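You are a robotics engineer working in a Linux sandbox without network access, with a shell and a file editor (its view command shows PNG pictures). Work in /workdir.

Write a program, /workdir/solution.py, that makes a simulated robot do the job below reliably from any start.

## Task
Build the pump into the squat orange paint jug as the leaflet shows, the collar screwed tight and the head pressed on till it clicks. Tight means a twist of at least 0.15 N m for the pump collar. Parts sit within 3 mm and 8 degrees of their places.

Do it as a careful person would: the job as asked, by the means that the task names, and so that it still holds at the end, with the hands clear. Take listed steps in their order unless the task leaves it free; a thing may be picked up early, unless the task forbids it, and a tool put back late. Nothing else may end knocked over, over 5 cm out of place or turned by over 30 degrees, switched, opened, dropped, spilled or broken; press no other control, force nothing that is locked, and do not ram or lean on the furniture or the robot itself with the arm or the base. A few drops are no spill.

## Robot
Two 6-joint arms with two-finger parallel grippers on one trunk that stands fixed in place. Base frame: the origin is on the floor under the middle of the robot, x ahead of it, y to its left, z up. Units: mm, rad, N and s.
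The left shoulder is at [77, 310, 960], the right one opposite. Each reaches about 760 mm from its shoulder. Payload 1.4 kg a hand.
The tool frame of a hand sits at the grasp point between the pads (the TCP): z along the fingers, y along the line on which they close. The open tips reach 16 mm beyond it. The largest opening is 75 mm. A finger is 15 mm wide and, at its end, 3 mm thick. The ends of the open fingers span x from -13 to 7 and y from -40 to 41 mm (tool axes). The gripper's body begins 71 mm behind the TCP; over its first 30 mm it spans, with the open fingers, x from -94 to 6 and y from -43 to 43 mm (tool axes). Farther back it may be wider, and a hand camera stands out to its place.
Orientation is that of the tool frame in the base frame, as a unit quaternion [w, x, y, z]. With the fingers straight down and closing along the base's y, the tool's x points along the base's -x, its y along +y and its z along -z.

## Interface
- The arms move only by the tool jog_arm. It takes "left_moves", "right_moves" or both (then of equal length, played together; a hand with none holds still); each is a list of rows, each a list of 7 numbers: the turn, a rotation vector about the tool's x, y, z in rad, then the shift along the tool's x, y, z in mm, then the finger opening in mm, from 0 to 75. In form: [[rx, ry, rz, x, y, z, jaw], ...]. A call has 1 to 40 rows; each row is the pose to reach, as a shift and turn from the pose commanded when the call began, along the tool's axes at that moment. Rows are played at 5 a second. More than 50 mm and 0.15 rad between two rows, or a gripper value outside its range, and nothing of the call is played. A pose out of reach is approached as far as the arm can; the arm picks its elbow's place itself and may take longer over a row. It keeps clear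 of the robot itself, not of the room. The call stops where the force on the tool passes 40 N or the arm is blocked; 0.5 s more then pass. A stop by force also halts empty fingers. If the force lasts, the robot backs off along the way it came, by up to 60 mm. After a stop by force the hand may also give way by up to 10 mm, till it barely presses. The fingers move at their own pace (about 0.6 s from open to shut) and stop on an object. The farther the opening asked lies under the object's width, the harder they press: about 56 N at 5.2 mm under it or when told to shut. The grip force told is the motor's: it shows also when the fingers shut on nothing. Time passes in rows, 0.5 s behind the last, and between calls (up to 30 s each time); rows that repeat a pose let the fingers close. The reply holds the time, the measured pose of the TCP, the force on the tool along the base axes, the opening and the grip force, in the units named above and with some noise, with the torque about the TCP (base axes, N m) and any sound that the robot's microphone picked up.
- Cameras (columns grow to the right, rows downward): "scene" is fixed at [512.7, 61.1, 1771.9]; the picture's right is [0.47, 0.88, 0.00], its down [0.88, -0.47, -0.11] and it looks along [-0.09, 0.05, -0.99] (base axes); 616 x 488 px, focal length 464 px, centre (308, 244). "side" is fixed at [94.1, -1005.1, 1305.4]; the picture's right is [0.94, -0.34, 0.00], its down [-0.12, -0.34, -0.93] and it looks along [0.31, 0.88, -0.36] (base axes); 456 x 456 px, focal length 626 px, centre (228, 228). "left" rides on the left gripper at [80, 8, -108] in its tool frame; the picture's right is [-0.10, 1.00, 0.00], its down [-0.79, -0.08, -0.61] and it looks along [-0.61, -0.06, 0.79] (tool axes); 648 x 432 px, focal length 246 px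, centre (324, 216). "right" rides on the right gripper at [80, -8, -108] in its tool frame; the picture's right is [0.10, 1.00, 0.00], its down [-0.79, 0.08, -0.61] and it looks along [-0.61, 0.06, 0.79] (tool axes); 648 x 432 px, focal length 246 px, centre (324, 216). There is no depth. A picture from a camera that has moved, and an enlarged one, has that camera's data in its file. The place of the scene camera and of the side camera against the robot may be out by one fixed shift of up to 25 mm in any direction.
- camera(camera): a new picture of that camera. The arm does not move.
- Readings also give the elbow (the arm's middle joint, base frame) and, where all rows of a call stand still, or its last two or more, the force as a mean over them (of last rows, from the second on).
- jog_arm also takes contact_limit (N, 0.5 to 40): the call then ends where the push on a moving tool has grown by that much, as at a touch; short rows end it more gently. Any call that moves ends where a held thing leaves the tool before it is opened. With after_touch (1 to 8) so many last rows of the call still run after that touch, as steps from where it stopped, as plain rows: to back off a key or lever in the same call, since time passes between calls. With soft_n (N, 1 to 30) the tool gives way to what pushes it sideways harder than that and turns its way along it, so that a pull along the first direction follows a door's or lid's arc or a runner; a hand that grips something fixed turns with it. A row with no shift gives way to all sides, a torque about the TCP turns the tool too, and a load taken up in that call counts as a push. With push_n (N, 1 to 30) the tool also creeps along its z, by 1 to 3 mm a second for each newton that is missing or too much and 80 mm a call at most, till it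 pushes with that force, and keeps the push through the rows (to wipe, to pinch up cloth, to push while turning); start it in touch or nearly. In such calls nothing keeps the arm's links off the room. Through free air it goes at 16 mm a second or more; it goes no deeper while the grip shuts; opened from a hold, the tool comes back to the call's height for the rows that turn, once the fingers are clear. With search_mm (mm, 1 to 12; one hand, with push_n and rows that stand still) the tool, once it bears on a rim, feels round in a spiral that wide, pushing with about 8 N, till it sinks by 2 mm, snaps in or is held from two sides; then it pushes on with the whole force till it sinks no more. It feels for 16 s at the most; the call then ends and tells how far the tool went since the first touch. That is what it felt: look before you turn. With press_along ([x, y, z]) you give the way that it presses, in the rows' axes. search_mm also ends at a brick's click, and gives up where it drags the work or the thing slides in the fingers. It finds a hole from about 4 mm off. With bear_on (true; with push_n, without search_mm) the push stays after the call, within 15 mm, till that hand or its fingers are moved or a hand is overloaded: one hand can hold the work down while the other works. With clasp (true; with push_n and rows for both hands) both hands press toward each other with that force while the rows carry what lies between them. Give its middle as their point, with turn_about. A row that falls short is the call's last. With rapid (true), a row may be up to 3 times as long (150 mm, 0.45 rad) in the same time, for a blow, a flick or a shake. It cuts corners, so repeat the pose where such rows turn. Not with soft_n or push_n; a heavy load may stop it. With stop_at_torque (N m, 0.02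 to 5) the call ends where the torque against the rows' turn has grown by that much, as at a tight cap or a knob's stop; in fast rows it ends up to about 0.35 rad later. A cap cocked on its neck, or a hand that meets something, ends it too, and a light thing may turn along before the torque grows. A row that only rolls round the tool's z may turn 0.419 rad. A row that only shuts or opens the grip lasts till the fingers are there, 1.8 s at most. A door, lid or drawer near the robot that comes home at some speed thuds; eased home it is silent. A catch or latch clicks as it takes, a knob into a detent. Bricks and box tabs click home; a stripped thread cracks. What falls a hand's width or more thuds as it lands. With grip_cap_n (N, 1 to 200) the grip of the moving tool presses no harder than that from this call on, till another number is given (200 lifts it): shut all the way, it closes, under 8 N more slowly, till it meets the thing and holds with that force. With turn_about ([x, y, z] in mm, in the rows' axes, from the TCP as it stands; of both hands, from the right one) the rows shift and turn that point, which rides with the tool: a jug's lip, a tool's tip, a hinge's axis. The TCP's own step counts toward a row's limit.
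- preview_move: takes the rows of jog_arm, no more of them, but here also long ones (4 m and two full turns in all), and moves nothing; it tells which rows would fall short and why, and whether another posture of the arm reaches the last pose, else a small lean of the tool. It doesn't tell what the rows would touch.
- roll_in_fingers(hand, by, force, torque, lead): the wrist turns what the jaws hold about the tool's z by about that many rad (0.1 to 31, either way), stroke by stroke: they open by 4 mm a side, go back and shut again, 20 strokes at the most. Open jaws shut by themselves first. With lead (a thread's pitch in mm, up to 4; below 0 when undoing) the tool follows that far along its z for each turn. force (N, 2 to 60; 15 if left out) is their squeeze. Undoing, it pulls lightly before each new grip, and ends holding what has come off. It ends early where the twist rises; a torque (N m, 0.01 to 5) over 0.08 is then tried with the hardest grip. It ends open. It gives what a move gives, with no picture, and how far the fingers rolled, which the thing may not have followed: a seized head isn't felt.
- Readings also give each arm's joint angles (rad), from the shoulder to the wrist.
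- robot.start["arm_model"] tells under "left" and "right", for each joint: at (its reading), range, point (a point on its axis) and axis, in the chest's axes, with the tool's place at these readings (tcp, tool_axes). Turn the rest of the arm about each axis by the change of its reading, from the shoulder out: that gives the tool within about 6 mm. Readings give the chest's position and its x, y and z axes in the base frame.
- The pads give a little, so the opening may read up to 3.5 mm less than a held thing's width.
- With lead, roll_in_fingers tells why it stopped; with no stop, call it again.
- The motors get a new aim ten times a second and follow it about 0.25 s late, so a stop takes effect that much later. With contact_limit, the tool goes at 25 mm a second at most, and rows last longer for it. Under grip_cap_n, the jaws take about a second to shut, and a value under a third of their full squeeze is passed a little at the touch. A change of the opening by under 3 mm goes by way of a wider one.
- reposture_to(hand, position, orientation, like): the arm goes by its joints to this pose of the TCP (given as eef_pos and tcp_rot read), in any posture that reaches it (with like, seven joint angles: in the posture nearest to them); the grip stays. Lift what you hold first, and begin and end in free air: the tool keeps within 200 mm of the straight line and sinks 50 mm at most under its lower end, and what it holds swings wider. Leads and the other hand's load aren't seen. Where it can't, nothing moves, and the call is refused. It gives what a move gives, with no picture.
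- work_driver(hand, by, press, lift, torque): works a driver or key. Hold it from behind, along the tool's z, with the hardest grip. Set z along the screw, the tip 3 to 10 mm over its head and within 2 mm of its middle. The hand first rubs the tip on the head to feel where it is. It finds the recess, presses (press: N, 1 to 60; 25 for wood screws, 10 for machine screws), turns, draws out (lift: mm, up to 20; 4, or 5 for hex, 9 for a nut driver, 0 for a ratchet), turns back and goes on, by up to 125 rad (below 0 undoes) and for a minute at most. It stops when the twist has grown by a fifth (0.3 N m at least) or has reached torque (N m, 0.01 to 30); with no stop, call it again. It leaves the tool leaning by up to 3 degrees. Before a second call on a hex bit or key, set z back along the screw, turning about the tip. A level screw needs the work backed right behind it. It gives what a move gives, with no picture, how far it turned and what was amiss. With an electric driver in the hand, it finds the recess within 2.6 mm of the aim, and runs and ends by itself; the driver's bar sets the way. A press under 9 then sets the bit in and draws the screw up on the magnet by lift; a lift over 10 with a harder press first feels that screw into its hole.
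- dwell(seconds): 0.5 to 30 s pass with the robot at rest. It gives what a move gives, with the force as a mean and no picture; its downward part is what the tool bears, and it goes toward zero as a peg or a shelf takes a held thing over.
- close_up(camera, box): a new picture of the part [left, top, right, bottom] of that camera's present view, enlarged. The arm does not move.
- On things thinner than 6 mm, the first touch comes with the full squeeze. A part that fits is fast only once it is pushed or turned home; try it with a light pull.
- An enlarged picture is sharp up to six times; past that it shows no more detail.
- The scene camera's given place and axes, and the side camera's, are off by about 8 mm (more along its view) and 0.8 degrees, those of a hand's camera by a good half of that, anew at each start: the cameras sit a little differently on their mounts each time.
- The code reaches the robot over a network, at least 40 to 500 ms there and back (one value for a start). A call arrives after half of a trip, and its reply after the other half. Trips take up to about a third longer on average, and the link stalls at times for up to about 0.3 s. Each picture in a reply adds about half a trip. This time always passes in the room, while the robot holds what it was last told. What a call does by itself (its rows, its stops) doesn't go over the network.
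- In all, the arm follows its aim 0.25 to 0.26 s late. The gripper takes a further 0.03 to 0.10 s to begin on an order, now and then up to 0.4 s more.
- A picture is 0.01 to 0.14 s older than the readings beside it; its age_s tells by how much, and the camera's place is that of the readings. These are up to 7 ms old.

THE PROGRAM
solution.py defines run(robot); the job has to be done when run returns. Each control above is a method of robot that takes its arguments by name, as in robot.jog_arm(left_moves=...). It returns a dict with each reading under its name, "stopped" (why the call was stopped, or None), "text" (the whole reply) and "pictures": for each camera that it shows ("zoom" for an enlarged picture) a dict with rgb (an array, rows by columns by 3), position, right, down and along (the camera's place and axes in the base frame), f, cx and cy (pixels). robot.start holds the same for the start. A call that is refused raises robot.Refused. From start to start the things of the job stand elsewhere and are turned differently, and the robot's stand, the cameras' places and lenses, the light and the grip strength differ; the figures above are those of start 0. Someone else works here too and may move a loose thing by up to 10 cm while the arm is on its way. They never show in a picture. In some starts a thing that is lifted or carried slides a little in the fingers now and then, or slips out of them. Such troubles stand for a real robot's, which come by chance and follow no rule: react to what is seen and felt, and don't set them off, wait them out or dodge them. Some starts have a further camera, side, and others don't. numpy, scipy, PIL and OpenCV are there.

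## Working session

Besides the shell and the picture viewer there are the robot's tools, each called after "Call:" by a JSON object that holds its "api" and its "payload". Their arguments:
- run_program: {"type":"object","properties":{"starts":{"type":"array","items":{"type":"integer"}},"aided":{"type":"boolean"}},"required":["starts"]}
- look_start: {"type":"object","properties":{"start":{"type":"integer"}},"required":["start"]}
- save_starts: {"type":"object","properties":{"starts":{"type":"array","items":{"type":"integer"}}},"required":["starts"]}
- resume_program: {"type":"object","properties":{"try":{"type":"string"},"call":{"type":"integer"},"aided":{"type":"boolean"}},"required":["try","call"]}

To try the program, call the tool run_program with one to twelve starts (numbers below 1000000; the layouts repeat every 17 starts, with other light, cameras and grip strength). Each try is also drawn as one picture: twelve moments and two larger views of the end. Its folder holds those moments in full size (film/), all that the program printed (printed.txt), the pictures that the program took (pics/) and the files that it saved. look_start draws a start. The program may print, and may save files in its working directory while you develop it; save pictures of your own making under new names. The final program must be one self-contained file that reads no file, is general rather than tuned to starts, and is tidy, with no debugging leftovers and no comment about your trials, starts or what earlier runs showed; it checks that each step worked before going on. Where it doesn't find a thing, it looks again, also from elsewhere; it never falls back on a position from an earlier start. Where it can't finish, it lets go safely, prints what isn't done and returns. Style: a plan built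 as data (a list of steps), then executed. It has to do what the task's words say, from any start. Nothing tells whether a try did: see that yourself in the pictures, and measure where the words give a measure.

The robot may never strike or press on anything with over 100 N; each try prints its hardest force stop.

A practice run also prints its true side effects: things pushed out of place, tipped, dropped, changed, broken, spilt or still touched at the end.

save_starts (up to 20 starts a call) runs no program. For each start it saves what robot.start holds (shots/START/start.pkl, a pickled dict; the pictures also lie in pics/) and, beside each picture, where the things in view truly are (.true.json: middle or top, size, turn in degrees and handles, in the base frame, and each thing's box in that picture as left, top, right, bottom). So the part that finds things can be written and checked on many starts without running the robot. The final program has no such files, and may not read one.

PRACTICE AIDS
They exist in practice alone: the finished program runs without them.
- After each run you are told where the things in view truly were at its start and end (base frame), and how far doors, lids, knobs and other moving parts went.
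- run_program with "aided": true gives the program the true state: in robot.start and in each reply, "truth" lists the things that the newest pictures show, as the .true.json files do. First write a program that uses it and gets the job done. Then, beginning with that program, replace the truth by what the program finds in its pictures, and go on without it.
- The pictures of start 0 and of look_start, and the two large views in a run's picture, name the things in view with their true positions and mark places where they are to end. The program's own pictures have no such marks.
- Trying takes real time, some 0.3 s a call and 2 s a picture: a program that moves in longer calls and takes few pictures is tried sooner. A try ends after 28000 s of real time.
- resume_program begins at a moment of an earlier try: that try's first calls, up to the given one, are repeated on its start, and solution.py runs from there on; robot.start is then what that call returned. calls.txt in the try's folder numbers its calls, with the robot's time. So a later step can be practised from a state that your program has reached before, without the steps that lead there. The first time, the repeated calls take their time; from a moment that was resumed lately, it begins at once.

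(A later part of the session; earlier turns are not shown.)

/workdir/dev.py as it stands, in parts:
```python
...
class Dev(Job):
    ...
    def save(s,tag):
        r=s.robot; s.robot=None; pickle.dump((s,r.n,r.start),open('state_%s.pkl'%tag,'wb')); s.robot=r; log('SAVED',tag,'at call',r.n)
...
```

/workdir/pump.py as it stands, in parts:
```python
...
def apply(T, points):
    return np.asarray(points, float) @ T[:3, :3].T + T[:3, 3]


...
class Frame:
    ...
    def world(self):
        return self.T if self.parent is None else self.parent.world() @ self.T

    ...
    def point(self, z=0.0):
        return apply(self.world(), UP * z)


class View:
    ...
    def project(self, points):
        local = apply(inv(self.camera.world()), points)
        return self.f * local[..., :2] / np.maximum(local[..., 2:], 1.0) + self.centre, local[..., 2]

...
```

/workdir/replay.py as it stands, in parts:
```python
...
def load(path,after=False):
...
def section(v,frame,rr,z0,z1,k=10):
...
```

```bash
cd /workdir; ls runs | tail -30; for s in 14 17 20; do echo "#### $s"; awk '/===== 3/,0' runs/031_start$s/dev.log | cut -c1-210 | head -42; done
```

```text
019_start2
020_start2
021_start2
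022_start2
023_start2
024_start2
025_start2
027_start16
027_start3
028_start16
029_start2
029_start5
030_start1
030_start10
030_start12
030_start4
030_start6
030_start8
031_start101
031_start13
031_start14
031_start15
031_start17
031_start19
031_start20
031_start203
031_start22
031_start24
031_start26
031_start28
#### 14
===== 3 put the spring on the ball
GRIP spring left lean 45 yaw -13
  #153 drive l 19 asked [ -39.   185.3 -104.1] err [-2.5  1.4 -1.5] F [-0.3 -0.8  1.6] w 48.8 q3 2.1
p072 #154 left f245 0.7s dtool [ 3.3 -1.9  2. ] jug:127/0.94 barrel:49/0.97 spring:52/0.70 piston:89/0.97 ring:46/0.94 head:60/0.89 board:264/0.96 block:42/0.97 leftF:68/0.99 leftF:66/1.00
  #155 drive l 8 asked [ -0.9  -0.1 -30.4] err [ 0.2  0.3 -0.1] F [-0.1  1.5  1. ] w 32.2 q3 2.1
  #155 settle l True calls 1 from [ 0.9  0.  30.5] left [ 0.1  0.3 -0.1] tol 2.0 2.5
p073 #156 left f698 0.8s dtool [0.7 1.5 0.9] spring:155/0.69 board:210/0.96 leftF:129/0.98 leftF:116/0.96
  #157 drive l 5 asked [ -1.1  -1.6 -11.4] err [1.2 0.1 1.5] F [ 0.2 -0.3  1.7] w 32.2 q3 2.1
  #157 settle l True calls 1 from [ 1.1  1.6 11.3] left [1.2 0.1 1.5] tol 1.5 2.5
p074 #158 left f876 0.7s dtool [0.1 2.  0.2] spring:195/0.67 board:77/0.98 leftF:163/0.97 leftF:143/0.96
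  #162 settle l True calls 4 from [1.5 2.  6.8] left [-0.3 -0.   1.1] tol 1.0 1.0
  #163 jaws l 0 -> 17.9 F [-0.2  0.4 -0.4] grip 14.5
  #164 drive l 10 asked [-0.  0. 40.] err [ 0.7 -0.5 -0.1] F [ 0.   0.6 -2.1] w 17.9 q3 2.1
p075 #165 left f786 0.7s dtool [-0.5 -0.5 -1.2] held [-3.5  0.1 -1.1  0.2 -1.8 -0.2] spring:162/0.75 board:47/1.00 leftF:122/0.97 leftF:110/0.96
  #166 drive l 27 asked [  42.7 -186.4  118.5] err [ 0.4 -1.1  0. ] F [ 3.3 -3.3  1.2] w 17.9 q3 0.9
  #167 drive r 8 asked [-38.8  37.2   0.1] err [ 1.2 -0.4 -0.7] F [2.1 0.7 0.5] w 75.2 q3 1.9
p076 #168 right f245 0.8s dtool [-0.9 -0.   0.6] held [-4.7 -0.  -1.1 -0.1  9.6  0.1] jug:86/0.98 barrel:72/0.94 spring:22/0.87 piston:38/1.00 ring:44/0.96 head:70/0.96 board:171/0.98 block:22/1.02 leftF:13/1.0
p077 #169 left f245 0.9s dtool [-1.2 -4.5 -2.5] held [ 0.4  0.1 -4.  -0.3 -0.6  0.3] jug:38/0.94 barrel:142/0.93 spring:39/0.92 collar:36/0.92 ring:42/0.96 head:79/0.94 block:74/0.98 leftF:58/0.99 leftF:57/0.99
p078 #170 right f1263 0.9s dtool [ 0.5 -0.1 -0.2] held [-0.2 -0.   0.3 -0.   0.8 -0. ] jug:58/0.95 barrel:344/0.97 spring:99/0.68 leftF:40/0.98 leftF:67/0.96 rightF:106/0.92
  #171 drive l 7 asked [  0.7   5.  -22.8] err [-1.6 -1.4  3.1] F [ 4.3 -3.3 -0.2] w 17.9 q3 1.4
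  #172 settle l True calls 2 from [-4.6 -0.9 21.6] left [ 0.5  0.4 -0.9] tol 0.7 2.0
p079 #173 right f1473 0.9s dtool [0.1 0.  0.1] held [ 2.7 -0.   1.8 -0.  -1.1  0.1] jug:151/0.98 barrel:326/0.96 spring:89/0.65 leftF:86/0.98
p080 #174 left f976 1.0s dtool [-0.8  0.3  0.7] held [ 0.2 -0.1  0.9  0.1  0.2 -0. ] jug:80/0.81 barrel:430/0.95 spring:156/0.64 leftF:66/0.96 leftF:54/0.96
  #175 settle l True calls 1 from [-1.  -1.1 -5.1] left [-0.2  0.5  0.8] tol 0.7 2.0
p081 #176 right f1473 0.9s dtool [ 0.1  0.  -0.1] held [-0.5  0.  -0.2 -0.   0.3 -0. ] jug:148/0.98 barrel:358/0.96 spring:124/0.62 leftF:65/0.99
p082 #177 left f982 1.1s dtool [ 0.1 -0.3  0.3] held [ 0.1  0.  -0.1 -0.   0.   0. ] jug:81/0.85 barrel:542/0.92 spring:114/0.69 leftF:43/0.97 leftF:35/0.94
  #178 bear l 6 push 0 asked [  0.7  -0.4 -13.9] err [ 1.7 -1.2  6.1] F [ 0.5 -0.6  1.9] T10 [0.7 0.5 0. ] w 17.9
p083 #179 right f1473 1.0s dtool [ 0.1  0.1 -0.1] held [ 0.  -0.  -0.1 -0.  -2.5  0. ] jug:127/0.94 barrel:312/0.96 spring:89/0.72 leftF:96/0.98 rightF:37/0.97
SINK spring 155.1 -14.0 -> 147.7 off 2.6 tilt 3.4
  #180 bear l 6 push 0 asked [ -0.4   0.5 -13.4] err [ 0.6 -0.7 11. ] F [-4.1  1.9  1.4] T10 [-0.2 -0.2 -0.2] w 17.9
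p084 #181 right f1473 0.9s dtool [0. 0. 0.] held [-0.7 -0.  -0.2 -0.  -0.5  0.1] jug:112/0.94 barrel:353/0.96 spring:79/0.74 leftF:96/0.99 rightF:38/0.96
CATCH spring 147.7 -14.0 -> 146.0 off 0.9 tilt 1.0
  #182 bear l 5 push 0 asked [0.  0.  9.7] err [ 0.4 -0.2 -0.4] F [-0.4  0.7 -1.7] T10 [-0.3 -0.2  0.2] w 17.9
p085 #183 right f1473 0.9s dtool [ 0.1 -0.2 -0. ] held [-1.  -0.   0.4 -0.1 -0.5  0.1] jug:152/0.87 barrel:390/0.95 spring:124/0.68 leftF:69/0.98 rightF:38/0.97
  #185 settle l True calls 2 from [ 2.1 -1.3  1.3] left [ 0.2  0.2 -0.3] tol 0.7 2.0
p086 #186 right f1473 0.8s dtool [-0. -0. -0.] held [-0.  -0.  -0.1 -0.  -0.4  0. ] jug:157/0.90 barrel:370/0.96 spring:125/0.66 leftF:66/0.99 rightF:7/0.96
p087 #187 left f1001 0.9s dtool [ 0.6 -0.3 -0.4] held [ 0.2  0.1 -0.7 -0.2 -0.1  0.1] jug:128/0.83 barrel:430/0.92 spring:111/0.73 leftF:49/0.96 leftF:43/0.93
  #188 bear l 6 push 0 asked [  0.   -0.  -13.8] err [ 1.8 -0.3  7.7] F [-1.6  0.4  2.6] T10 [ 1.2  0.3 -0.2] w 17.9
p088 #189 right f1473 0.8s dtool [-0.1  0.1  0.1] held [ 0.1  0.   0.3 -0.  -1.   0. ] jug:113/0.96 barrel:304/0.97 spring:92/0.69 leftF:97/0.99 rightF:36/0.96
CATCH spring 153.9 -14.0 -> 148.1 off 2.6 tilt 2.2
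  #190 bear l 5 push 0 asked [0.  0.  7.5] err [ 0.6  0.  -0.5] F [ 0.4 -0.1 -2.1] T10 [-0.6 -0.2 -0.1] w 17.9
p089 #191 right f1473 0.8s dtool [-0. -0.  0.] held [-0.4 -0.   0.  -0.1  0.6  0.1] jug:171/0.97 barrel:368/0.95 spring:122/0.70 leftF:69/0.98 rightF:37/0.97
#### 17
===== 3 put the spring on the ball
GRIP spring right lean 45 yaw 45
  #90 drive l 27 asked [-250.7  360.1   10.7] err [ 0.7 -0.8 -1.2] F [0.8 0.6 0.9] w 74.9 q3 2.1
  #91 drive r 20 asked [-122.8  184.5 -103.6] err [0.1 2.4 3.4] F [0.2 0.2 1. ] w 48.7 q3 1.4
p041 #92 right f245 0.6s dtool [ 3.3  6.1 -1.7] spring:70/0.75 piston:77/0.93 board:264/0.95 rightF:71/0.84 rightF:72/0.98
  #93 drive r 9 asked [ -5.3 -10.6 -31.8] err [-1.2  2.   1.1] F [-3.6 -2.9  1. ] w 36.9 q3 1.5
  #94 settle r True calls 2 from [ 5.6 10.5 31.9] left [ 0.8 -0.6  0.7] tol 2.0 2.5
p042 #95 right f671 0.5s dtool [-2.3  3.  -0.3] spring:184/0.63 piston:81/0.95 board:279/0.90 rightF:112/0.85 rightF:126/0.97
  #96 drive r 5 asked [  1.6  -2.2 -10.9] err [-0.9 -1.  -0.7] F [-1.3 -0.3  1.9] w 32.3 q3 1.5
  #96 settle r True calls 1 from [-1.6  2.3 10.9] left [-0.9 -1.  -0.7] tol 1.5 2.5
p043 #97 right f865 0.6s dtool [1.1 0.7 0.5] spring:217/0.57 board:196/0.89 rightF:153/0.96 rightF:171/0.95
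p044 #97 right f865 0.6s dtool [0.1 0.1 0.1] spring:186/0.66 board:194/0.93 rightF:153/0.96 rightF:171/0.95
  #102 settle r True calls 5 from [ 1.7 -0.4  6.4] left [ 0.9 -0.6  1.1] tol 1.0 1.0
  #103 jaws r 0 -> 17.9 F [-1.5 -1.1  0.2] grip 15.5
  #104 drive r 10 asked [-0. -0. 40.] err [-0.  -1.2 -2.6] F [ 0.4  0.  -1.9] w 17.9 q3 1.5
p045 #105 right f754 0.6s dtool [-0.5 -1.6 -0.8] held [ 0.1  0.1 -0.3  0.  -0.1 -0. ] spring:181/0.69 board:334/0.94 rightF:110/0.96 rightF:129/0.94
  #106 drive r 23 asked [ 128.1 -178.3  124.6] err [ 0.2 -0.4  2. ] F [5.2 2.6 2.2] w 17.9 q3 1.1
  #107 drive l 27 asked [ 248.7 -362.2  -14. ] err [ 0.2 -1.1  2.5] F [-3.8  1.5 -1.9] w 74.9 q3 1.1
p046 #108 left f245 0.7s dtool [1.8 4.2 0.2] held [-3.7 -0.  -2.7 -0.  -6.5  0. ] jug:78/0.98 barrel:72/0.91 spring:20/0.77 collar:80/0.94 ring:38/0.93 head:55/0.88 block:64/0.95 leftF:82/0.98 leftF:77/0.84 rig
p047 #109 right f245 0.6s dtool [-1.9  6.9  1.5] held [ 0.9 -0.  -0.1  0.1 -0.  -0.1] jug:44/0.94 barrel:124/0.87 spring:53/0.90 rightF:64/0.97 rightF:66/0.99
p048 #110 left f1082 0.7s dtool [-0.  -0.1 -0.2] held [ 0.2 -0.  -0.3 -0.  -0.7  0. ] jug:86/0.84 barrel:327/0.93 spring:95/0.41 leftF:82/0.93 rightF:41/0.91
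p049 #110 left f1082 0.5s dtool [0.2 0.4 0.1] held [-4.8 -0.  -1.3  0.1  4.1 -0.1] jug:86/0.87 barrel:340/0.93 spring:109/0.60 leftF:82/0.93 rightF:42/0.85
  #111 drive r 8 asked [  1.    3.7 -31.5] err [ 0.1 -0.6  0.2] F [-1.4 -0.5  1.4] w 17.9 q3 1.1
  #111 settle r True calls 1 from [ 0.3 -3.3 31.9] left [ 0.2 -0.5  0.3] tol 0.7 2.0
p050 #112 left f1473 0.7s dtool [ 0.1 -0.  -0.4] held [-0.6 -0.  -0.3  0.2  0.6 -0.2] jug:183/0.86 barrel:426/0.93 spring:140/0.59 rightF:45/0.96
p051 #112 left f1473 0.5s dtool [ 0.2  0.1 -0.3] held [-0.6  0.  -1.  -0.1  1.9  0.1] jug:184/0.86 barrel:419/0.93 spring:140/0.63 rightF:48/0.96
p052 #113 right f982 0.5s dtool [ 2.1 -2.1 -1.4] held [ 0.2  0.  -0.8 -0.1  0.3  0.1] jug:166/0.76 barrel:438/0.89 spring:104/0.74 rightF:40/0.95 rightF:48/0.94
  #114 settle r True calls 1 from [ 0.4 -3.2  1.9] left [-0.5  0.3 -1. ] tol 0.7 2.0
p053 #115 left f1473 0.7s dtool [ 0.1  0.1 -0.1] held [-0.5  0.  -0.2  0.   0.6 -0. ] jug:181/0.85 barrel:360/0.94 spring:142/0.60 rightF:60/0.96
p054 #115 left f1473 0.6s dtool [ 0.1  0.  -0.1] held [ 2.3  0.   2.   0.   0.5 -0. ] jug:182/0.86 barrel:342/0.94 spring:122/0.53 rightF:61/0.93
p055 #115 left f1473 0.6s dtool [ 0.1  0.  -0.2] held [ 0.3  0.3  0.2  1.6  0.  -1.9] jug:183/0.87 barrel:345/0.94 spring:142/0.57 rightF:61/0.93
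TROUBLE call 115 pic 56 Lost('lost sight of the spring')
  #116 bear r 6 push 0 asked [ 0.  0. 20.] err [ 0.4 -1.  -2.3] F [ 3.2  1.7 -1. ] T10 [ 0.  -0.7 -0.2] w 17.9
  #117 drive l 27 asked [-251.7  358.9   12.1] err [-0.7 -0.2 -1.3] F [1.6 0.5 0.7] w 74.9 q3 2.1
  #118 drive r 3 asked [-0.   0.2  0.4] err [-0.6 -0.2 -1.2] F [ 3.1  2.8 -0.1] w 17.9 q3 1.2
  #119 drive l 27 asked [ 250.7 -359.1  -13.2] err [ 1.3 -3.2  1.2] F [-7.2  2.3 -1.7] w 74.9 q3 1.0
p056 #120 left f245 0.5s dtool [0.5 0.4 0.4] held [-1.5 -0.  -0.5 -0.  -0.5  0. ] jug:78/0.97 barrel:73/0.89 spring:23/0.83 collar:80/0.91 ring:38/0.93 head:55/0.88 block:64/0.95 leftF:82/0.98 leftF:77/0.90 rig
p057 #121 right f245 0.4s dtool [ 0.3  0.8 -0.5] held [ 0.3 -0.3 -0.4 -0.6  0.3  0.8] jug:59/0.93 barrel:125/0.87 spring:55/0.74 rightF:61/0.96 rightF:62/0.99
p058 #122 left f1061 0.7s dtool [-0.2  0.3  0.2] held [-0.2  0.   0.2  0.1  0.7 -0.1] jug:89/0.88 barrel:324/0.95 spring:105/0.64 leftF:95/0.93 rightF:70/0.97
  #123 drive r 6 asked [  0.7   0.6 -17.8] err [ 0.4  0.4 -1.1] F [1.7 0.8 2. ] w 17.9 q3 1.2
  #123 settle r True calls 1 from [-1.1 -0.2 17.7] left [ 0.4  0.4 -1.1] tol 0.7 2.0
p059 #124 left f1473 0.5s dtool [-1.2 -0.9  0.3] held [ 0.2 -0.  -0.2 -0.  -0.9  0. ] jug:197/0.63 barrel:357/0.91 spring:139/0.61 rightF:62/0.95
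#### 20
===== 3 put the spring on the ball
GRIP spring left lean 50 yaw -24
  #135 drive l 23 asked [-156.9  148.3 -101.1] err [-2.9  1.  -1. ] F [-0.2  0.   2. ] w 49.1 q3 2.4
p066 #136 left f245 0.7s dtool [ 0.3  2.1 -0.5] jug:71/0.96 barrel:16/0.87 spring:68/0.93 piston:86/0.94 collar:82/0.89 ring:34/0.89 head:48/0.82 board:256/0.91 block:58/0.90 leftF:72/0.97 leftF:70/0.99
  #137 drive l 8 asked [  2.1  -2.4 -28.4] err [-1.6 -0.9 -1.2] F [0.6 0.6 1.8] w 34.4 q3 2.4
  #137 settle l True calls 1 from [-2.1  2.5 28.4] left [-1.7 -1.  -1.2] tol 2.0 2.5
p067 #138 left f657 0.6s dtool [0.6 1.5 0.9] jug:143/0.92 spring:186/0.72 head:123/0.82 board:206/0.95 block:86/0.93 leftF:136/0.92 leftF:120/0.94
  #139 drive l 5 asked [  0.6  -0.5 -10.2] err [-0.8  0.1 -1. ] F [ 0.1 -0.3  0.7] w 32.2 q3 2.4
  #139 settle l True calls 1 from [-0.7  0.4 10.1] left [-0.8  0.1 -1. ] tol 1.5 2.5
p068 #140 left f837 0.9s dtool [ 1.   0.1 -0.2] jug:144/0.92 spring:218/0.68 head:32/0.87 board:74/0.96 block:60/0.94 leftF:173/0.79 leftF:158/0.80
  #141 settle l True calls 1 from [0.1 0.2 3.8] left [-0.7  0.6 -0.7] tol 1.0 1.0
  #142 jaws l 0 -> 18.6 F [-0.8  0.8  1.6] grip 13.6
  #143 drive l 10 asked [-0.  0. 40.] err [ 0.1 -0.  -0.5] F [-1.3  0.  -2.1] w 18.6 q3 2.4
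p069 #144 left f723 0.6s dtool [-1.5  0.2 -0.5] held [-3.   0.   4.   0.2  3.  -0.2] jug:139/0.93 spring:199/0.75 head:107/0.91 board:61/0.99 block:75/0.93 leftF:142/0.87 leftF:118/0.89
  #145 drive r 22 asked [-204.5 -288.2   32.4] err [0.4 0.7 2.6] F [ 1.1 -0.5  0.6] w 74.9 q3 2.1
  #146 drive l 25 asked [ 155.2 -146.4  119.6] err [ 1.6 -0.9  3.7] F [ 2.7 -2.3 -0.1] w 18.6 q3 1.2
  #147 drive r 22 asked [205.5 284.5 -31.6] err [ 0.1 -4.3 -3.2] F [-1.8 -1.3 -1.1] w 74.9 q3 1.4
p070 #148 right f245 0.8s dtool [-1.3  0.9 -0.2] held [-3.6 -0.   0.3 -0.1  3.5  0.2] jug:87/0.95 barrel:63/0.85 spring:23/0.89 piston:38/0.95 head:101/0.92 board:190/0.95 block:34/0.95 leftF:12/0.99 leftF:15/0
p071 #149 left f245 0.6s dtool [ 1.1 -0.2  0.7] held [ 2.5 -0.1  1.   0.1 -0.9 -0. ] jug:56/0.62 barrel:154/0.43 spring:68/0.90 head:80/0.36 block:28/0.47 leftF:71/0.97 leftF:68/0.96
p072 #150 right f1263 0.8s dtool [0.4 0.2 0.3] held [-0.1 -0.   0.2  0.  -0.2 -0. ] jug:88/0.87 barrel:332/0.93 spring:112/0.60 leftF:55/0.90 rightF:114/0.86
p073 #150 right f1263 0.7s dtool [ 0.3 -0.2  0. ] held [ 2.3 -0.   0.8  0.1 -3.2 -0.2] jug:48/0.90 barrel:363/0.94 spring:113/0.68 leftF:55/0.94 rightF:114/0.86
  #151 drive l 8 asked [-16.2 -17.9 -16.8] err [ 0.4 -0.1  1.3] F [ 2.1 -2.   0.9] w 18.6 q3 1.2
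  #153 settle l True calls 3 from [17.3 18.1 17.1] left [ 0.4  0.2 -0.6] tol 0.7 2.0
p074 #154 right f1473 0.7s dtool [ 0.1  0.3 -0. ] held [-0.3  0.   0.3  0.  -0.1 -0.1] jug:128/0.95 barrel:351/0.89 spring:138/0.61 leftF:55/0.99 rightF:19/0.90
p075 #155 left f947 0.8s dtool [ 2.4  2.6 -1.2] held [ 0.1  0.  -0.1  0.6 -0.1 -0.7] jug:109/0.34 barrel:430/0.30 spring:209/0.60 leftF:55/0.76 leftF:37/0.81
p076 #155 left f947 0.6s dtool [ 0.6  0.8 -0.3] held [-2.7 -0.   1.4 -0.3  5.3  0.5] jug:206/0.29 barrel:366/0.38 spring:202/0.72 leftF:55/0.75 leftF:43/0.76
p077 #155 left f947 1.1s dtool [-1.1 -0.7  0.7] held [-6.7  0.3 18.1  1.5 22.5 -0.2] jug:91/0.78 barrel:504/0.97 spring:235/0.60 leftF:55/0.75 leftF:43/0.76
TROUBLE call 155 pic 78 Lost('lost sight of the spring')
  #156 bear l 6 push 0 asked [ 0.  0. 20.] err [ 0.   0.1 -2.5] F [-0.7  0.7 -2.5] T10 [ 0.2 -0.4  0.1] w 18.6
  #157 drive r 22 asked [-206.2 -282.3   32.3] err [ 0.  -0.3  0.9] F [ 2.3 -0.6  1.1] w 74.9 q3 2.1
  #158 drive l 3 asked [ 2.4 -0.1  2.7] err [-0.3 -0.3  0.1] F [-4.3  2.4 -0.1] w 18.6 q3 1.1
  #159 drive r 22 asked [206.7 284.7 -29.9] err [ 0.8 -2.  -1. ] F [-2.9 -1.1 -0.9] w 74.9 q3 1.4
p078 #160 right f245 0.9s dtool [-2.6  3.2  0.5] held [ 2.1  0.1  0.8  0.   1.  -0.1] jug:80/0.96 barrel:71/0.86 spring:26/0.85 piston:38/0.92 head:101/0.92 board:191/0.94 block:28/0.92 leftF:17/0.99 rightF:66/
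p079 #161 left f245 0.6s dtool [-1.6 -1.8  1.3] held [-0.7 -0.1  0.   0.1  0.3  0.1] jug:37/0.54 barrel:161/0.31 spring:67/0.79 head:78/0.47 block:32/0.36 leftF:71/0.97 leftF:70/0.96
p080 #162 right f1263 0.8s dtool [ 0.6 -0.2 -0.3] held [-0.2 -0.   0.2 -0.   0.5  0. ] jug:50/0.87 barrel:359/0.93 spring:130/0.59 leftF:52/0.90 rightF:136/0.86
p081 #162 right f1263 0.9s dtool [ 0.6 -0.2 -0.3] held [ 1.  -0.1  0.6  0.1 -0.4 -0. ] jug:49/0.86 barrel:368/0.94 spring:136/0.59 leftF:53/0.95 rightF:136/0.86
p082 #162 right f1263 1.0s dtool [ 0.4 -0.2 -0.1] held [ 3.3  0.1 -1.3 -0.5 -6.2  0.2] jug:46/0.88 barrel:368/0.94 spring:143/0.65 leftF:53/0.98 rightF:136/0.86
  #163 drive l 6 asked [  1.1  -0.3 -16.4] err [-0.  -0.7  1.7] F [-3.3  2.8 -1.6] w 18.6 q3 1.0
  #169 settle l True calls 7 from [ 2.7 -1.9 17.4] left [-0.6  0.2 -1.1] tol 0.7 2.0
p083 #170 right f1473 0.5s dtool [ 0.1  0.4 -0.1] held [ 1.2  0.1  1.8  0.2 -0.7 -0.4] jug:127/0.95 barrel:353/0.92 spring:142/0.57 leftF:44/0.97 rightF:45/0.91
p084 #170 right f1473 0.4s dtool [-0.1 -0.  -0.5] held [ 1.4  0.   4.3  0.4  4.5 -0.6] jug:125/0.96 barrel:349/0.93 spring:140/0.67 leftF:41/0.99 rightF:45/0.91
p085 #171 left f953 0.7s dtool [-0.6  0.6  1. ] held [ 0.1  0.3  1.8  0.1  0.2 -0.6] jug:131/0.28 barrel:454/0.23 spring:209/0.63 leftF:36/0.76 leftF:24/0.78
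```

```bash
cd /workdir; cat mont.py; cat > t16.py <<'E'
from replay import *
import sys
fs=[('14','073'),('14','074'),('14','075'),('14','079'),('17','043'),('17','050'),('20','068'),('20','074'),('20','075')]
out=[]
for s,p in fs:
    J,v,d=load('runs/031_start%s/p%s.pkl'%(s,p),True)
    px,dep=v.project(J.things['spring'].point(16))
    r=int(28*v.f/dep); u,w=int(px[0]),int(px[1])
    im=np.pad(v.rgb,((300,300),(300,300),(0,0)))[w+300-r:w+300+r,u+300-r:u+300+r]
    out.append(cv2.resize(np.clip(im*1.2,0,255).astype(np.uint8),(420,420),interpolation=cv2.INTER_CUBIC))
Image.fromarray(np.vstack([np.hstack(out[i:i+3]) for i in (0,3,6)])).save('v/spr.jpg',quality=90)
E
python3 t16.py
```

```text
import sys
from PIL import Image, ImageDraw
def mont(files, out, cols=3, w=None, labels=None):
    ims=[Image.open(f).convert('RGB') if isinstance(f,str) else Image.fromarray(f) for f in files]
    if w: ims=[i.resize((w,int(i.height*w/i.width)),Image.LANCZOS) for i in ims]
    W=max(i.width for i in ims);H=max(i.height for i in ims)
    rows=(len(ims)+cols-1)//cols
    M=Image.new('RGB',(W*cols,H*rows))
    for k,i in enumerate(ims):
        d=ImageDraw.Draw(i); 
        lab=labels[k] if labels else (files[k][-32:] if isinstance(files[k],str) else str(k))
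        d.text((3,3),lab,fill=(255,255,0))
        M.paste(i,((k%cols)*W,(k//cols)*H))
    M.save(out)
if __name__=='__main__':
    mont(sys.argv[4:],sys.argv[1],int(sys.argv[2]),int(sys.argv[3]) or None)
```

View /workdir/v/spr.jpg

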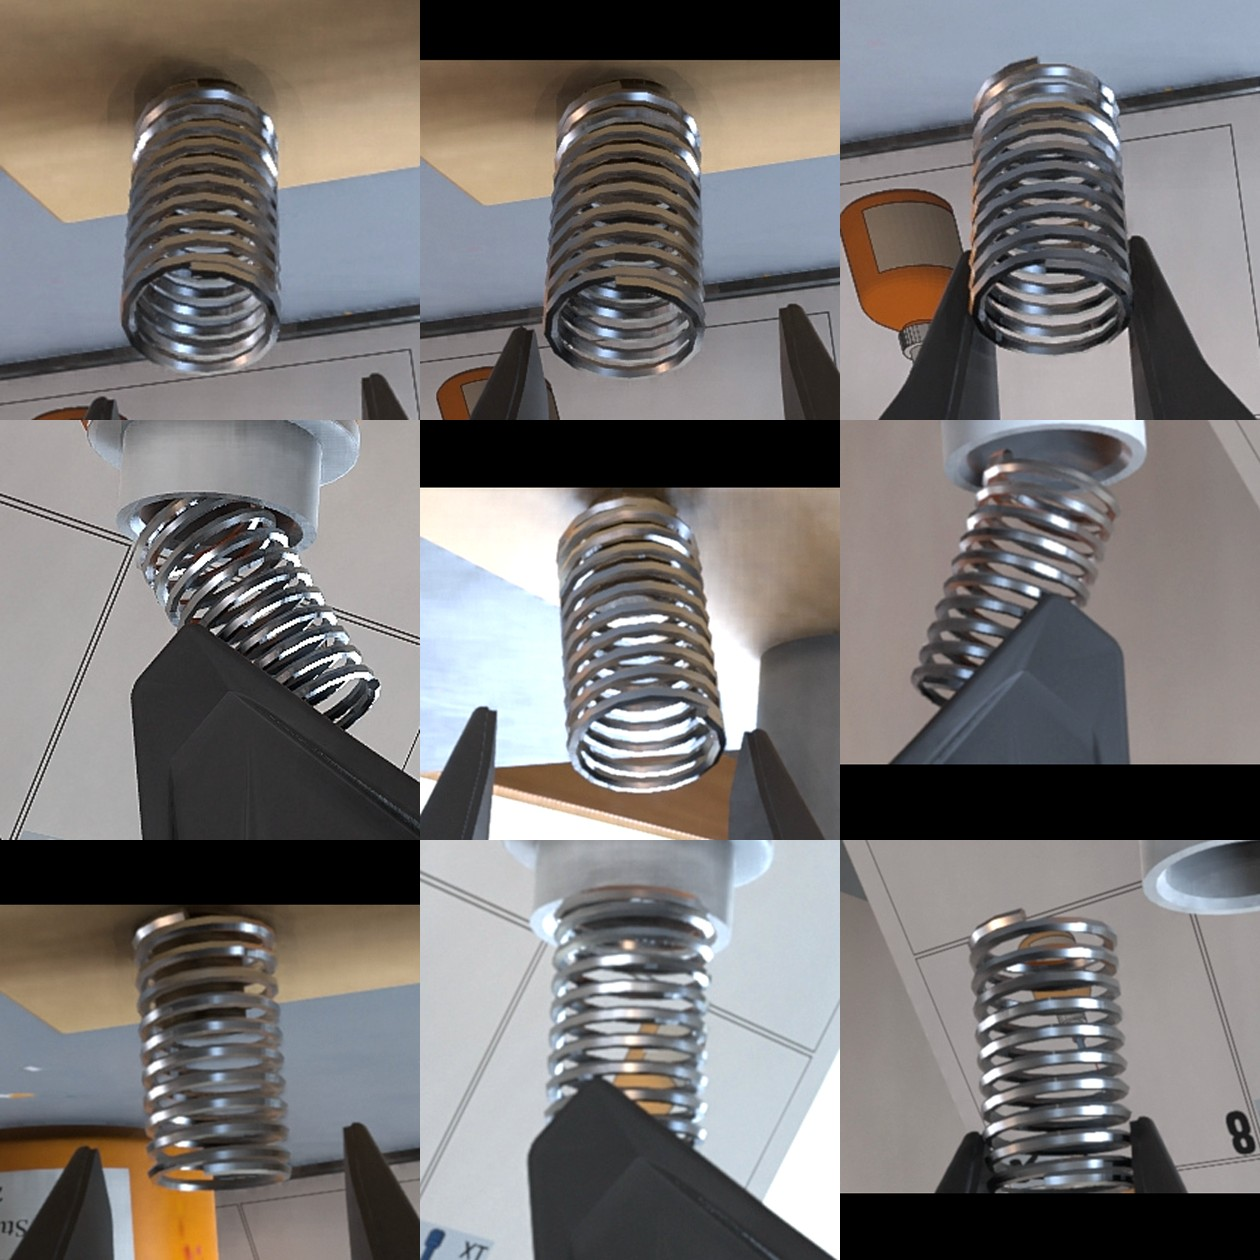

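```bash
cd /workdir; cat > t17.py <<'E'
import pickle,glob,sys,numpy as np
for s in sys.argv[1:]:
    print('##',s); last=None
    for f in sorted(glob.glob('runs/%s/p*.pkl'%s)):
        t=pickle.load(open(f,'rb'))['truth']
        cur=tuple((k,tuple(np.round(t[k]['centre'][:3],0)),t[k].get('tilt'),t[k].get('yaw')) for k in ('spring','board') if k in t)
        if last is None: print(list(t.keys())); print(t.get('spring'))
        if cur!=last and (last is None or max(np.abs(np.subtract(a[1],b[1])).max() for a,b in zip(cur,last))>1): 
            print(f[-8:-4],[(a[0],list(map(float,a[1])),a[2],a[3]) for a in cur]); last=cur
        if t.get('spring',{}).get('centre',[0,0,0])[2]>800: break
E
python3 t17.py 031_start14 031_start17 031_start20 031_start15 031_start28
```

```text
## 031_start14
['jug', 'barrel', 'ball', 'spring', 'piston', 'ring', 'collar', 'head', 'board', 'block']
{'name': 'pump spring', 'centre': [515.0, 125.0, 769.0], 'size': [19.0, 18.0, 34.0], 'yaw': 179.0, 'tilt': 0, 'foot_top_z': [752.0, 786.0]}
p000 [('spring', [515.0, 125.0, 769.0], 0, 179.0), ('board', [491.0, 165.0, 787.0], 0, -91.0)]
p061 [('spring', [496.0, 126.0, 772.0], 27, 167.0), ('board', [480.0, 167.0, 787.0], 0, -94.0)]
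p075 [('spring', [497.0, 126.0, 810.0], 26, 167.0), ('board', [480.0, 167.0, 787.0], 0, -94.0)]
## 031_start17
['jug', 'barrel', 'ball', 'spring', 'piston', 'ring', 'collar', 'head', 'board', 'block']
{'name': 'pump spring', 'centre': [492.0, 106.0, 769.0], 'size': [19.0, 18.0, 34.0], 'yaw': 174.0, 'tilt': 0, 'foot_top_z': [752.0, 786.0]}
p000 [('spring', [492.0, 106.0, 769.0], 0, 174.0), ('board', [471.0, 149.0, 787.0], 0, -96.0)]
p033 [('spring', [488.0, 103.0, 789.0], 11, 174.0), ('board', [470.0, 147.0, 804.0], 11, -95.0)]
p034 [('spring', [485.0, 91.0, 772.0], 25, -174.0), ('board', [467.0, 136.0, 787.0], 0, -93.0)]
p045 [('spring', [486.0, 90.0, 808.0], 24, -171.0), ('board', [467.0, 136.0, 787.0], 0, -93.0)]
## 031_start20
['jug', 'barrel', 'ball', 'spring', 'piston', 'ring', 'collar', 'head', 'block', 'board']
{'name': 'pump spring', 'centre': [455.0, 125.0, 769.0], 'size': [19.0, 18.0, 34.0], 'yaw': 165.0, 'tilt': 0, 'foot_top_z': [752.0, 786.0]}
p000 [('spring', [455.0, 125.0, 769.0], 0, 165.0), ('board', [441.0, 170.0, 787.0], 0, -105.0)]
p056 [('spring', [448.0, 128.0, 769.0], 0, 164.0), ('board', [434.0, 173.0, 787.0], 0, -106.0)]
p069 [('spring', [447.0, 128.0, 807.0], 0, 164.0), ('board', [435.0, 172.0, 787.0], 0, -106.0)]
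## 031_start15
['jug', 'barrel', 'ball', 'spring', 'piston', 'ring', 'collar', 'head', 'block', 'board']
{'name': 'pump spring', 'centre': [584.0, 105.0, 769.0], 'size': [19.0, 18.0, 34.0], 'yaw': -174.0, 'tilt': 0, 'foot_top_z': [752.0, 786.0]}
p000 [('spring', [584.0, 105.0, 769.0], 0, -174.0), ('board', [555.0, 142.0, 787.0], 0, -84.0)]
p036 [('spring', [578.0, 107.0, 769.0], 0, -176.0), ('board', [550.0, 144.0, 787.0], 0, -86.0)]
p047 [('spring', [576.0, 106.0, 807.0], 1, -178.0), ('board', [550.0, 144.0, 787.0], 0, -86.0)]
## 031_start28
['jug', 'barrel', 'ball', 'spring', 'piston', 'ring', 'collar', 'head', 'block', 'board']
{'name': 'pump spring', 'centre': [541.0, 68.0, 769.0], 'size': [19.0, 18.0, 34.0], 'yaw': -163.0, 'tilt': 0, 'foot_top_z': [752.0, 786.0]}
p000 [('spring', [541.0, 68.0, 769.0], 0, -163.0), ('board', [506.0, 99.0, 787.0], 0, -73.0)]
p011 [('spring', [540.0, 70.0, 769.0], 0, -162.0), ('board', [505.0, 101.0, 787.0], 0, -72.0)]
p044 [('spring', [539.0, 70.0, 804.0], 0, -162.0), ('board', [504.0, 100.0, 787.0], 0, -73.0)]
```

```bash
cd /workdir; for sp in 17:p033 14:p061 20:p056 15:p036; do s=${sp%:*}; p=${sp#*:}; echo "#### $s"; grep -B12 -A3 "^$p" runs/031_start$s/dev.log | cut -c1-190; done; python3 mont.py v/m.jpg 3 480 runs/031_start17/p03{1,2,3}.jpg runs/031_start14/p0{59,60,61}.jpg runs/031_start20/p05{4,5,6}.jpg
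```

```text
#### 17
  #67 drive r 8 asked [  4.3   4.  -29.6] err [-0.   0.1  0.8] F [-1.6 -2.2  1.3] w 28.0 q3 1.6
  #67 settle r True calls 1 from [-4.3 -3.9 29.7] left [0.  0.2 0.8] tol 2.0 2.5
p031 #68 right f674 0.8s dtool [-0.3 -0.5  0.1] ball:52/0.90 spring:152/0.74 piston:83/0.91 board:530/0.88 rightF:108/0.97 rightF:120/0.98
  #69 drive r 5 asked [  0.3   0.2 -13.6] err [-0.4  1.3  1.6] F [-0.5 -1.2  0.3] w 28.0 q3 1.6
  #69 settle r True calls 1 from [-0.3 -0.2 13.6] left [-0.4  1.4  1.6] tol 1.5 2.5
p032 #70 right f855 0.8s dtool [0.6 1.  0.2] ball:68/0.89 spring:194/0.70 piston:61/0.91 board:397/0.82 rightF:144/0.97 rightF:160/0.98
  #72 settle r True calls 2 from [0.2 2.3 6.4] left [ 0.3  0.3 -0.3] tol 1.0 1.0
  #73 jaws r 0 -> 13.2 F [ 0.  -0.1 -0.4] grip 14.7
  #74 drive r 10 asked [-0. -0. 40.] err [ -4.1  -5.2 -12.3] F [ 0.1 -0.3 -2.6] w 13.2 q3 1.6
  TRUTH moved spring [492. 107. 769.] -> [488. 103. 789.] tilt 11
  TRUTH moved piston [444. 187. 787.] -> [443. 185. 802.] tilt 11
  TRUTH moved board [471. 149. 787.] -> [470. 147. 804.] tilt 11
p033 #75 right f747 0.8s dtool [-0.3  0.  -1. ] held [-0.8 -0.  -0.3  0.  -0.  -0. ] ball:46/0.94 spring:159/0.45 piston:124/0.59 board:346/0.49 rightF:134/0.93 rightF:110/0.90
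  #76 drive r 25 asked [ 182.  -184.5  131. ] err [-1.4  1.4  2.3] F [2.8 1.2 0.8] w 12.8 q3 1.1
  #77 drive l 27 asked [ 250.5 -362.7  -14.8] err [-0.2 -0.1  0.2] F [-4.1  1.3 -1.5] w 74.9 q3 1.1
  TRUTH moved spring [488. 103. 789.] -> [485.  91. 772.] tilt 25
#### 14
  #119 drive l 22 asked [ -86.4  184.2 -104.6] err [-2.6 -0.9  1.4] F [-1.9  1.4  0.5] w 44.3 q3 2.3
p058 #120 left f245 0.7s dtool [-0.6  0.6  2.9] jug:80/0.96 barrel:20/0.86 ball:17/0.89 spring:41/0.89 piston:99/0.98 collar:37/0.95 ring:40/0.96 head:66/0.88 board:372/0.95 block:65/0.98 le
  #121 drive l 9 asked [  3.5   1.2 -34.6] err [-0.3 -0.6 -1.6] F [-0.6 -0.1  1.3] w 28.6 q3 2.3
  #121 settle l True calls 1 from [-3.5 -1.2 34.7] left [-0.3 -0.6 -1.7] tol 2.0 2.5
p059 #122 left f698 0.8s dtool [0.7 0.2 0.4] jug:73/0.88 ball:52/0.81 spring:87/0.86 board:291/0.96 leftF:129/0.90 leftF:116/0.91
  #123 drive l 5 asked [ -0.3   0.3 -11.3] err [-0.7  0.7 -1.2] F [-0.7  0.2  1.6] w 28.6 q3 2.3
  #123 settle l True calls 1 from [ 0.3 -0.4 11.3] left [-0.7  0.7 -1.2] tol 1.5 2.5
p060 #124 left f894 0.9s dtool [-0.3  0.2  0.1] jug:64/0.90 ball:67/0.78 spring:96/0.81 board:159/0.93 leftF:173/0.87 leftF:156/0.88
  #127 settle l True calls 3 from [-0.9  0.8  3.9] left [ 0.1  0.1 -0.2] tol 1.0 1.0
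  #128 jaws l 0 -> 13.3 F [-0.5 -1.  -0.3] grip 13.1
  #129 drive l 10 asked [-0.  0. 40.] err [-1.   1.1  0.7] F [-0.6  0.6 -1.6] w 12.6 q3 2.3
  TRUTH moved spring [515. 126. 769.] -> [496. 126. 772.] tilt 27
p061 #130 left f786 0.7s dtool [ 0.2 -0.6  0.1] held [-0.8 -0.  -0.1  0.  -0.1 -0. ] jug:95/0.94 ball:42/0.98 spring:111/0.56 board:142/0.52 leftF:156/0.90 leftF:142/0.96
  #131 drive r 21 asked [-179.2 -276.4   42.4] err [1.4 1.2 3.2] F [ 1.1 -0.1  0.6] w 75.2 q3 2.1
  #132 drive l 25 asked [  89.4 -188.2  115.4] err [ 2.8 -0.3  1.8] F [ 3.1 -2.6  0.6] w 12.6 q3 1.1
  #133 drive r 18 asked [165.6 221.4 -35.7] err [-0.3 -3.1 -1.1] F [0.5 0.  0.2] w 75.2 q3 1.7
#### 20
  #104 drive r 25 asked [-266.1 -297.9   37.8] err [-0.3 -0.4  1.1] F [ 1.3 -1.6  0.1] w 74.9 q3 2.1
  #105 drive l 22 asked [-205.2  154.  -104.3] err [-0.8  1.  -1. ] F [1.  1.4 1.1] w 44.4 q3 2.5
p053 #106 left f245 0.8s dtool [1.8 2.4 1.9] jug:85/0.94 barrel:20/0.68 ball:20/0.88 spring:51/0.90 piston:79/0.95 head:68/0.86 board:291/0.96 block:80/0.89 leftF:72/0.94 leftF:70/0.96
  #107 drive l 8 asked [ -3.2  -2.9 -30.7] err [-0.2 -1.  -1.5] F [0.2 0.8 2.7] w 27.6 q3 2.5
  #107 settle l True calls 1 from [ 3.3  2.9 30.9] left [-0.2 -1.  -1.5] tol 2.0 2.5
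p054 #108 left f650 0.8s dtool [1.1 0.1 0. ] jug:70/0.88 ball:52/0.77 spring:89/0.85 piston:82/0.97 board:467/0.91 leftF:131/0.99 leftF:115/0.95
  #109 drive l 5 asked [ -0.7   0.8 -10.8] err [0.5 0.1 0.8] F [-0.7 -0.6  2.2] w 27.6 q3 2.5
  #109 settle l True calls 1 from [ 0.7 -0.8 10.8] left [0.5 0.1 0.8] tol 1.5 2.5
p055 #110 left f828 0.6s dtool [ 0.4 -0.4  0.3] jug:59/0.87 ball:67/0.80 spring:96/0.82 board:371/0.90 leftF:171/0.97 leftF:152/0.95
  #111 settle l True calls 1 from [ 0.9 -0.2  6. ] left [-0.   0.1  0.2] tol 1.0 1.0
  #112 jaws l 0 -> 13.2 F [ 0.1  0.7 -0.1] grip 10.4
  #113 drive l 10 asked [-0.  0. 40.] err [-0.7  0.8  1.2] F [-0.4  0.7 -2.6] w 12.5 q3 2.5
p056 #114 left f733 0.9s dtool [ 4.9 -1.6 -1.4] held [-1.  -0.   0.5  0.  -0.2 -0. ] jug:93/0.91 ball:41/0.98 spring:141/0.82 piston:84/0.77 board:396/0.79 leftF:118/0.83 leftF:141/0.93
  #115 drive l 27 asked [ 203.5 -151.7  116.8] err [-0.4 -2.1  0.5] F [ 2.4 -1.1  0.8] w 12.5 q3 1.1
  #116 drive r 22 asked [206.5 286.3 -31.2] err [-0.7  0.2 -4.2] F [-2.5  0.1 -1.6] w 74.9 q3 1.5
p057 #117 right f245 0.7s dtool [-2.5  0.7  0.9] held [-1.   0.  -0.7 -0.  -0.2  0. ] jug:84/0.95 barrel:69/0.87 spring:30/0.87 piston:38/0.93 head:103/0.93 board:191/0.94 block:28/0.95 left
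#### 15
GRIP ball left lean 50 yaw -23
  #65 drive l 20 asked [ -22.9  177.6 -103.6] err [ 0.8 -0.5  2.5] F [ 0.  -1.2  0.4] w 44.3 q3 2.0
p033 #66 left f245 0.7s dtool [-0.1 -2.2  2.5] jug:126/0.96 barrel:39/0.96 ball:20/0.81 spring:48/0.89 piston:133/0.99 head:67/0.89 board:344/0.93 block:49/0.98 leftF:77/0.99 leftF:76/0.98
  #67 drive l 9 asked [ -0.1   1.8 -35.2] err [-0.9  0.6 -0.7] F [ 1.1 -1.5  2.5] w 28.2 q3 2.0
  #67 settle l True calls 1 from [ 0.2 -1.9 35.3] left [-0.9  0.6 -0.6] tol 2.0 2.5
p034 #68 left f639 0.7s dtool [0.2 0.2 0.7] jug:74/0.93 ball:52/0.89 spring:79/0.81 board:192/0.93 leftF:126/0.98 leftF:112/0.98
  #69 drive l 5 asked [  0.3  -0.6 -12.1] err [0.8 0.2 0.6] F [-0.1  0.1  1.6] w 28.2 q3 2.0
  #69 settle l True calls 1 from [-0.3  0.6 12.1] left [0.7 0.2 0.5] tol 1.5 2.5
p035 #70 left f810 0.7s dtool [0.2 0.2 0. ] jug:39/1.00 ball:67/0.91 spring:62/0.68 board:140/0.93 leftF:165/0.96 leftF:148/0.97
  #73 settle l True calls 3 from [0.9 0.4 5.5] left [-0.2 -0.2  0.2] tol 1.0 1.0
  #74 jaws l 0 -> 13.0 F [0.1 0.  0.3] grip 14.1
  #75 drive l 10 asked [-0.  0. 40.] err [-0.3  0.7 -0.4] F [-0.5 -0.2 -2.1] w 12.7 q3 2.0
p036 #76 left f710 0.7s dtool [-0.3  0.7  1. ] held [-0.9 -0.1 -0.2  0.  -0.1 -0. ] jug:97/0.95 ball:42/1.00 spring:132/0.77 board:96/0.60 leftF:110/0.96 leftF:136/0.97
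  #77 drive r 19 asked [-175.  -245.8   35.2] err [0.3 0.2 0.8] F [ 2.  -0.7  0.3] w 75.0 q3 2.1
  #78 drive l 22 asked [  24.4 -178.8  115.3] err [ 1.  -0.1 -1.2] F [0.9 0.1 1.1] w 12.7 q3 1.2
  #79 drive r 19 asked [178.5 243.  -23.5] err [ 1.  -1.3 -0.4] F [-4.1 -2.  -1.2] w 75.0 q3 1.8
```

View /workdir/v/m.jpg

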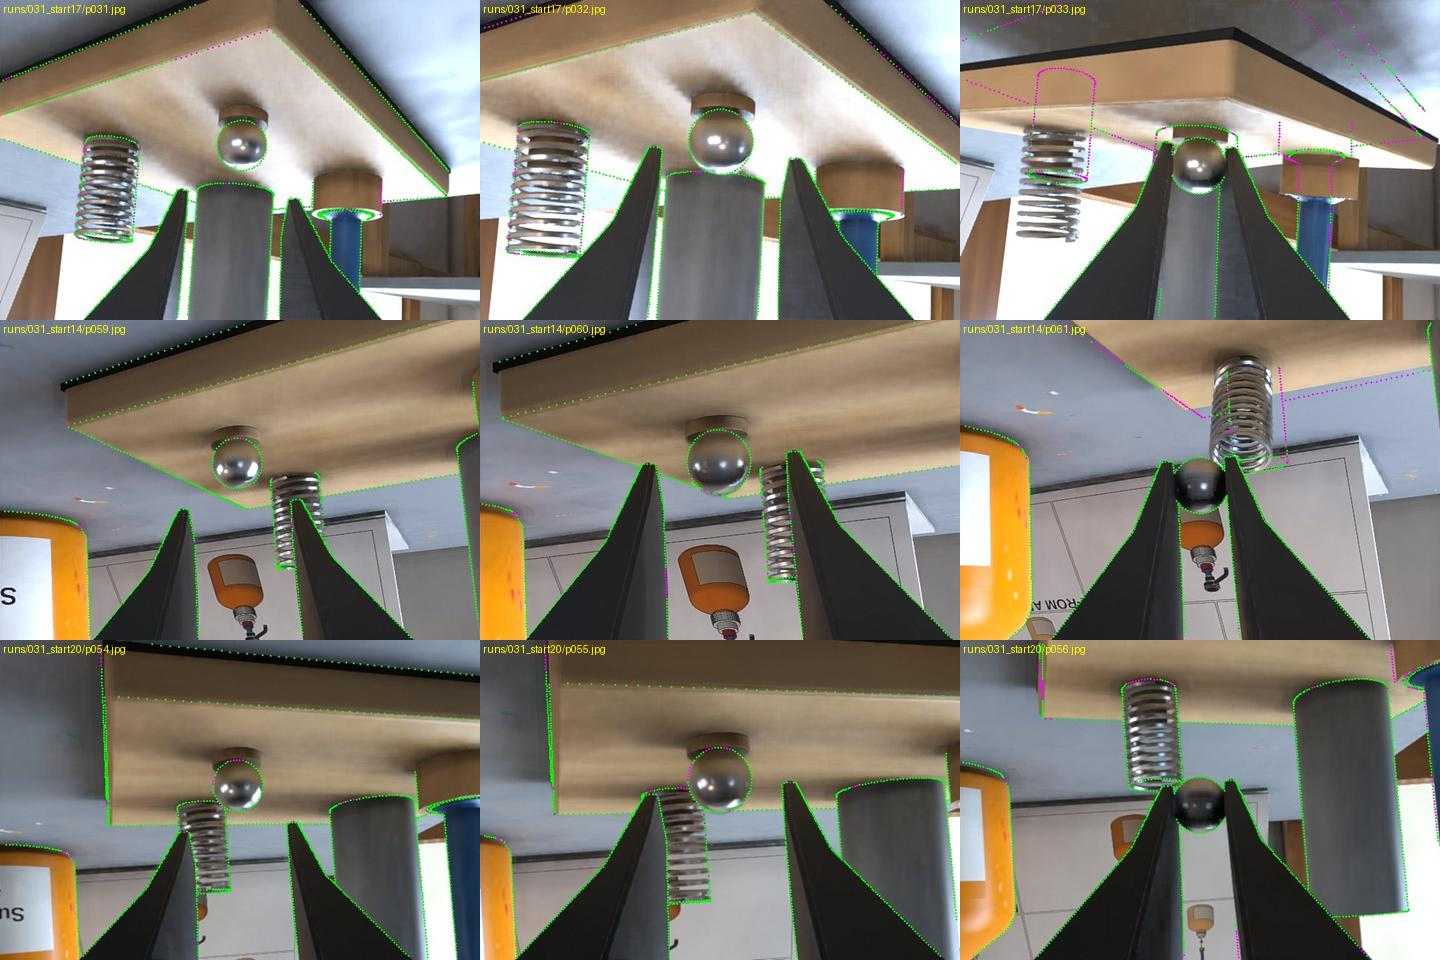

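```bash
cd /workdir; cat > t18.py <<'E'
from replay import *
ims=[]
for s,p in [('17','032'),('20','055'),('14','060'),('15','035')]:
    J,v,d=load('runs/031_start%s/p%s.pkl'%(s,p),True)
    b=J.things['ball']; im=section(v,b,12,-7,17,14); 
    e=apply(inv(b.world()),v.camera.point()); print(s,'elev',np.degrees(np.arctan2(e[2],np.hypot(*e[:2]))), (inv(J.things['board'].world())@b.world())[:3,3])
    ims.append(im)
row1=np.hstack(ims); ims=[]
for s,p in [('17','032'),('20','068'),('15','046'),('28','043')]:
    J,v,d=load('runs/031_start%s/p%s.pkl'%(s,p),True)
    b=J.things['spring']; im=section(v,b,12,-6,40,14); 
    e=apply(inv(b.world()),v.camera.point()); print(s,'elev',np.degrees(np.arctan2(e[2]-16,np.hypot(*e[:2]))),'bearing',np.degrees(np.arctan2(e[1],e[0])), (inv(J.things['board'].world())@b.world())[:3,3])
    ims.append(im)
Image.fromarray(np.vstack([row1,np.hstack(ims)])).save('v/m.jpg',quality=92)
E
python3 t18.py
```

```text
17 elev 16.619459163891623 [ 40.  -30.1  13.2]
20 elev 15.284467952387436 [ 39.8 -30.3  13.7]
14 elev 15.938594073343566 [ 40.  -30.2  13.5]
15 elev 12.649656947539267 [ 40.  -30.3  13.6]
17 elev 9.321719802050463 bearing -50.62585663908524 [40.  25.2 12.1]
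20 elev 16.3073210948453 bearing -104.37502831851883 [39.7 24.9 12.4]
15 elev 14.097750768149208 bearing -104.50424806381551 [39.8 25.7 11.9]
28 elev 18.724645389625636 bearing -66.45918611407669 [40.2 25.  12. ]
```

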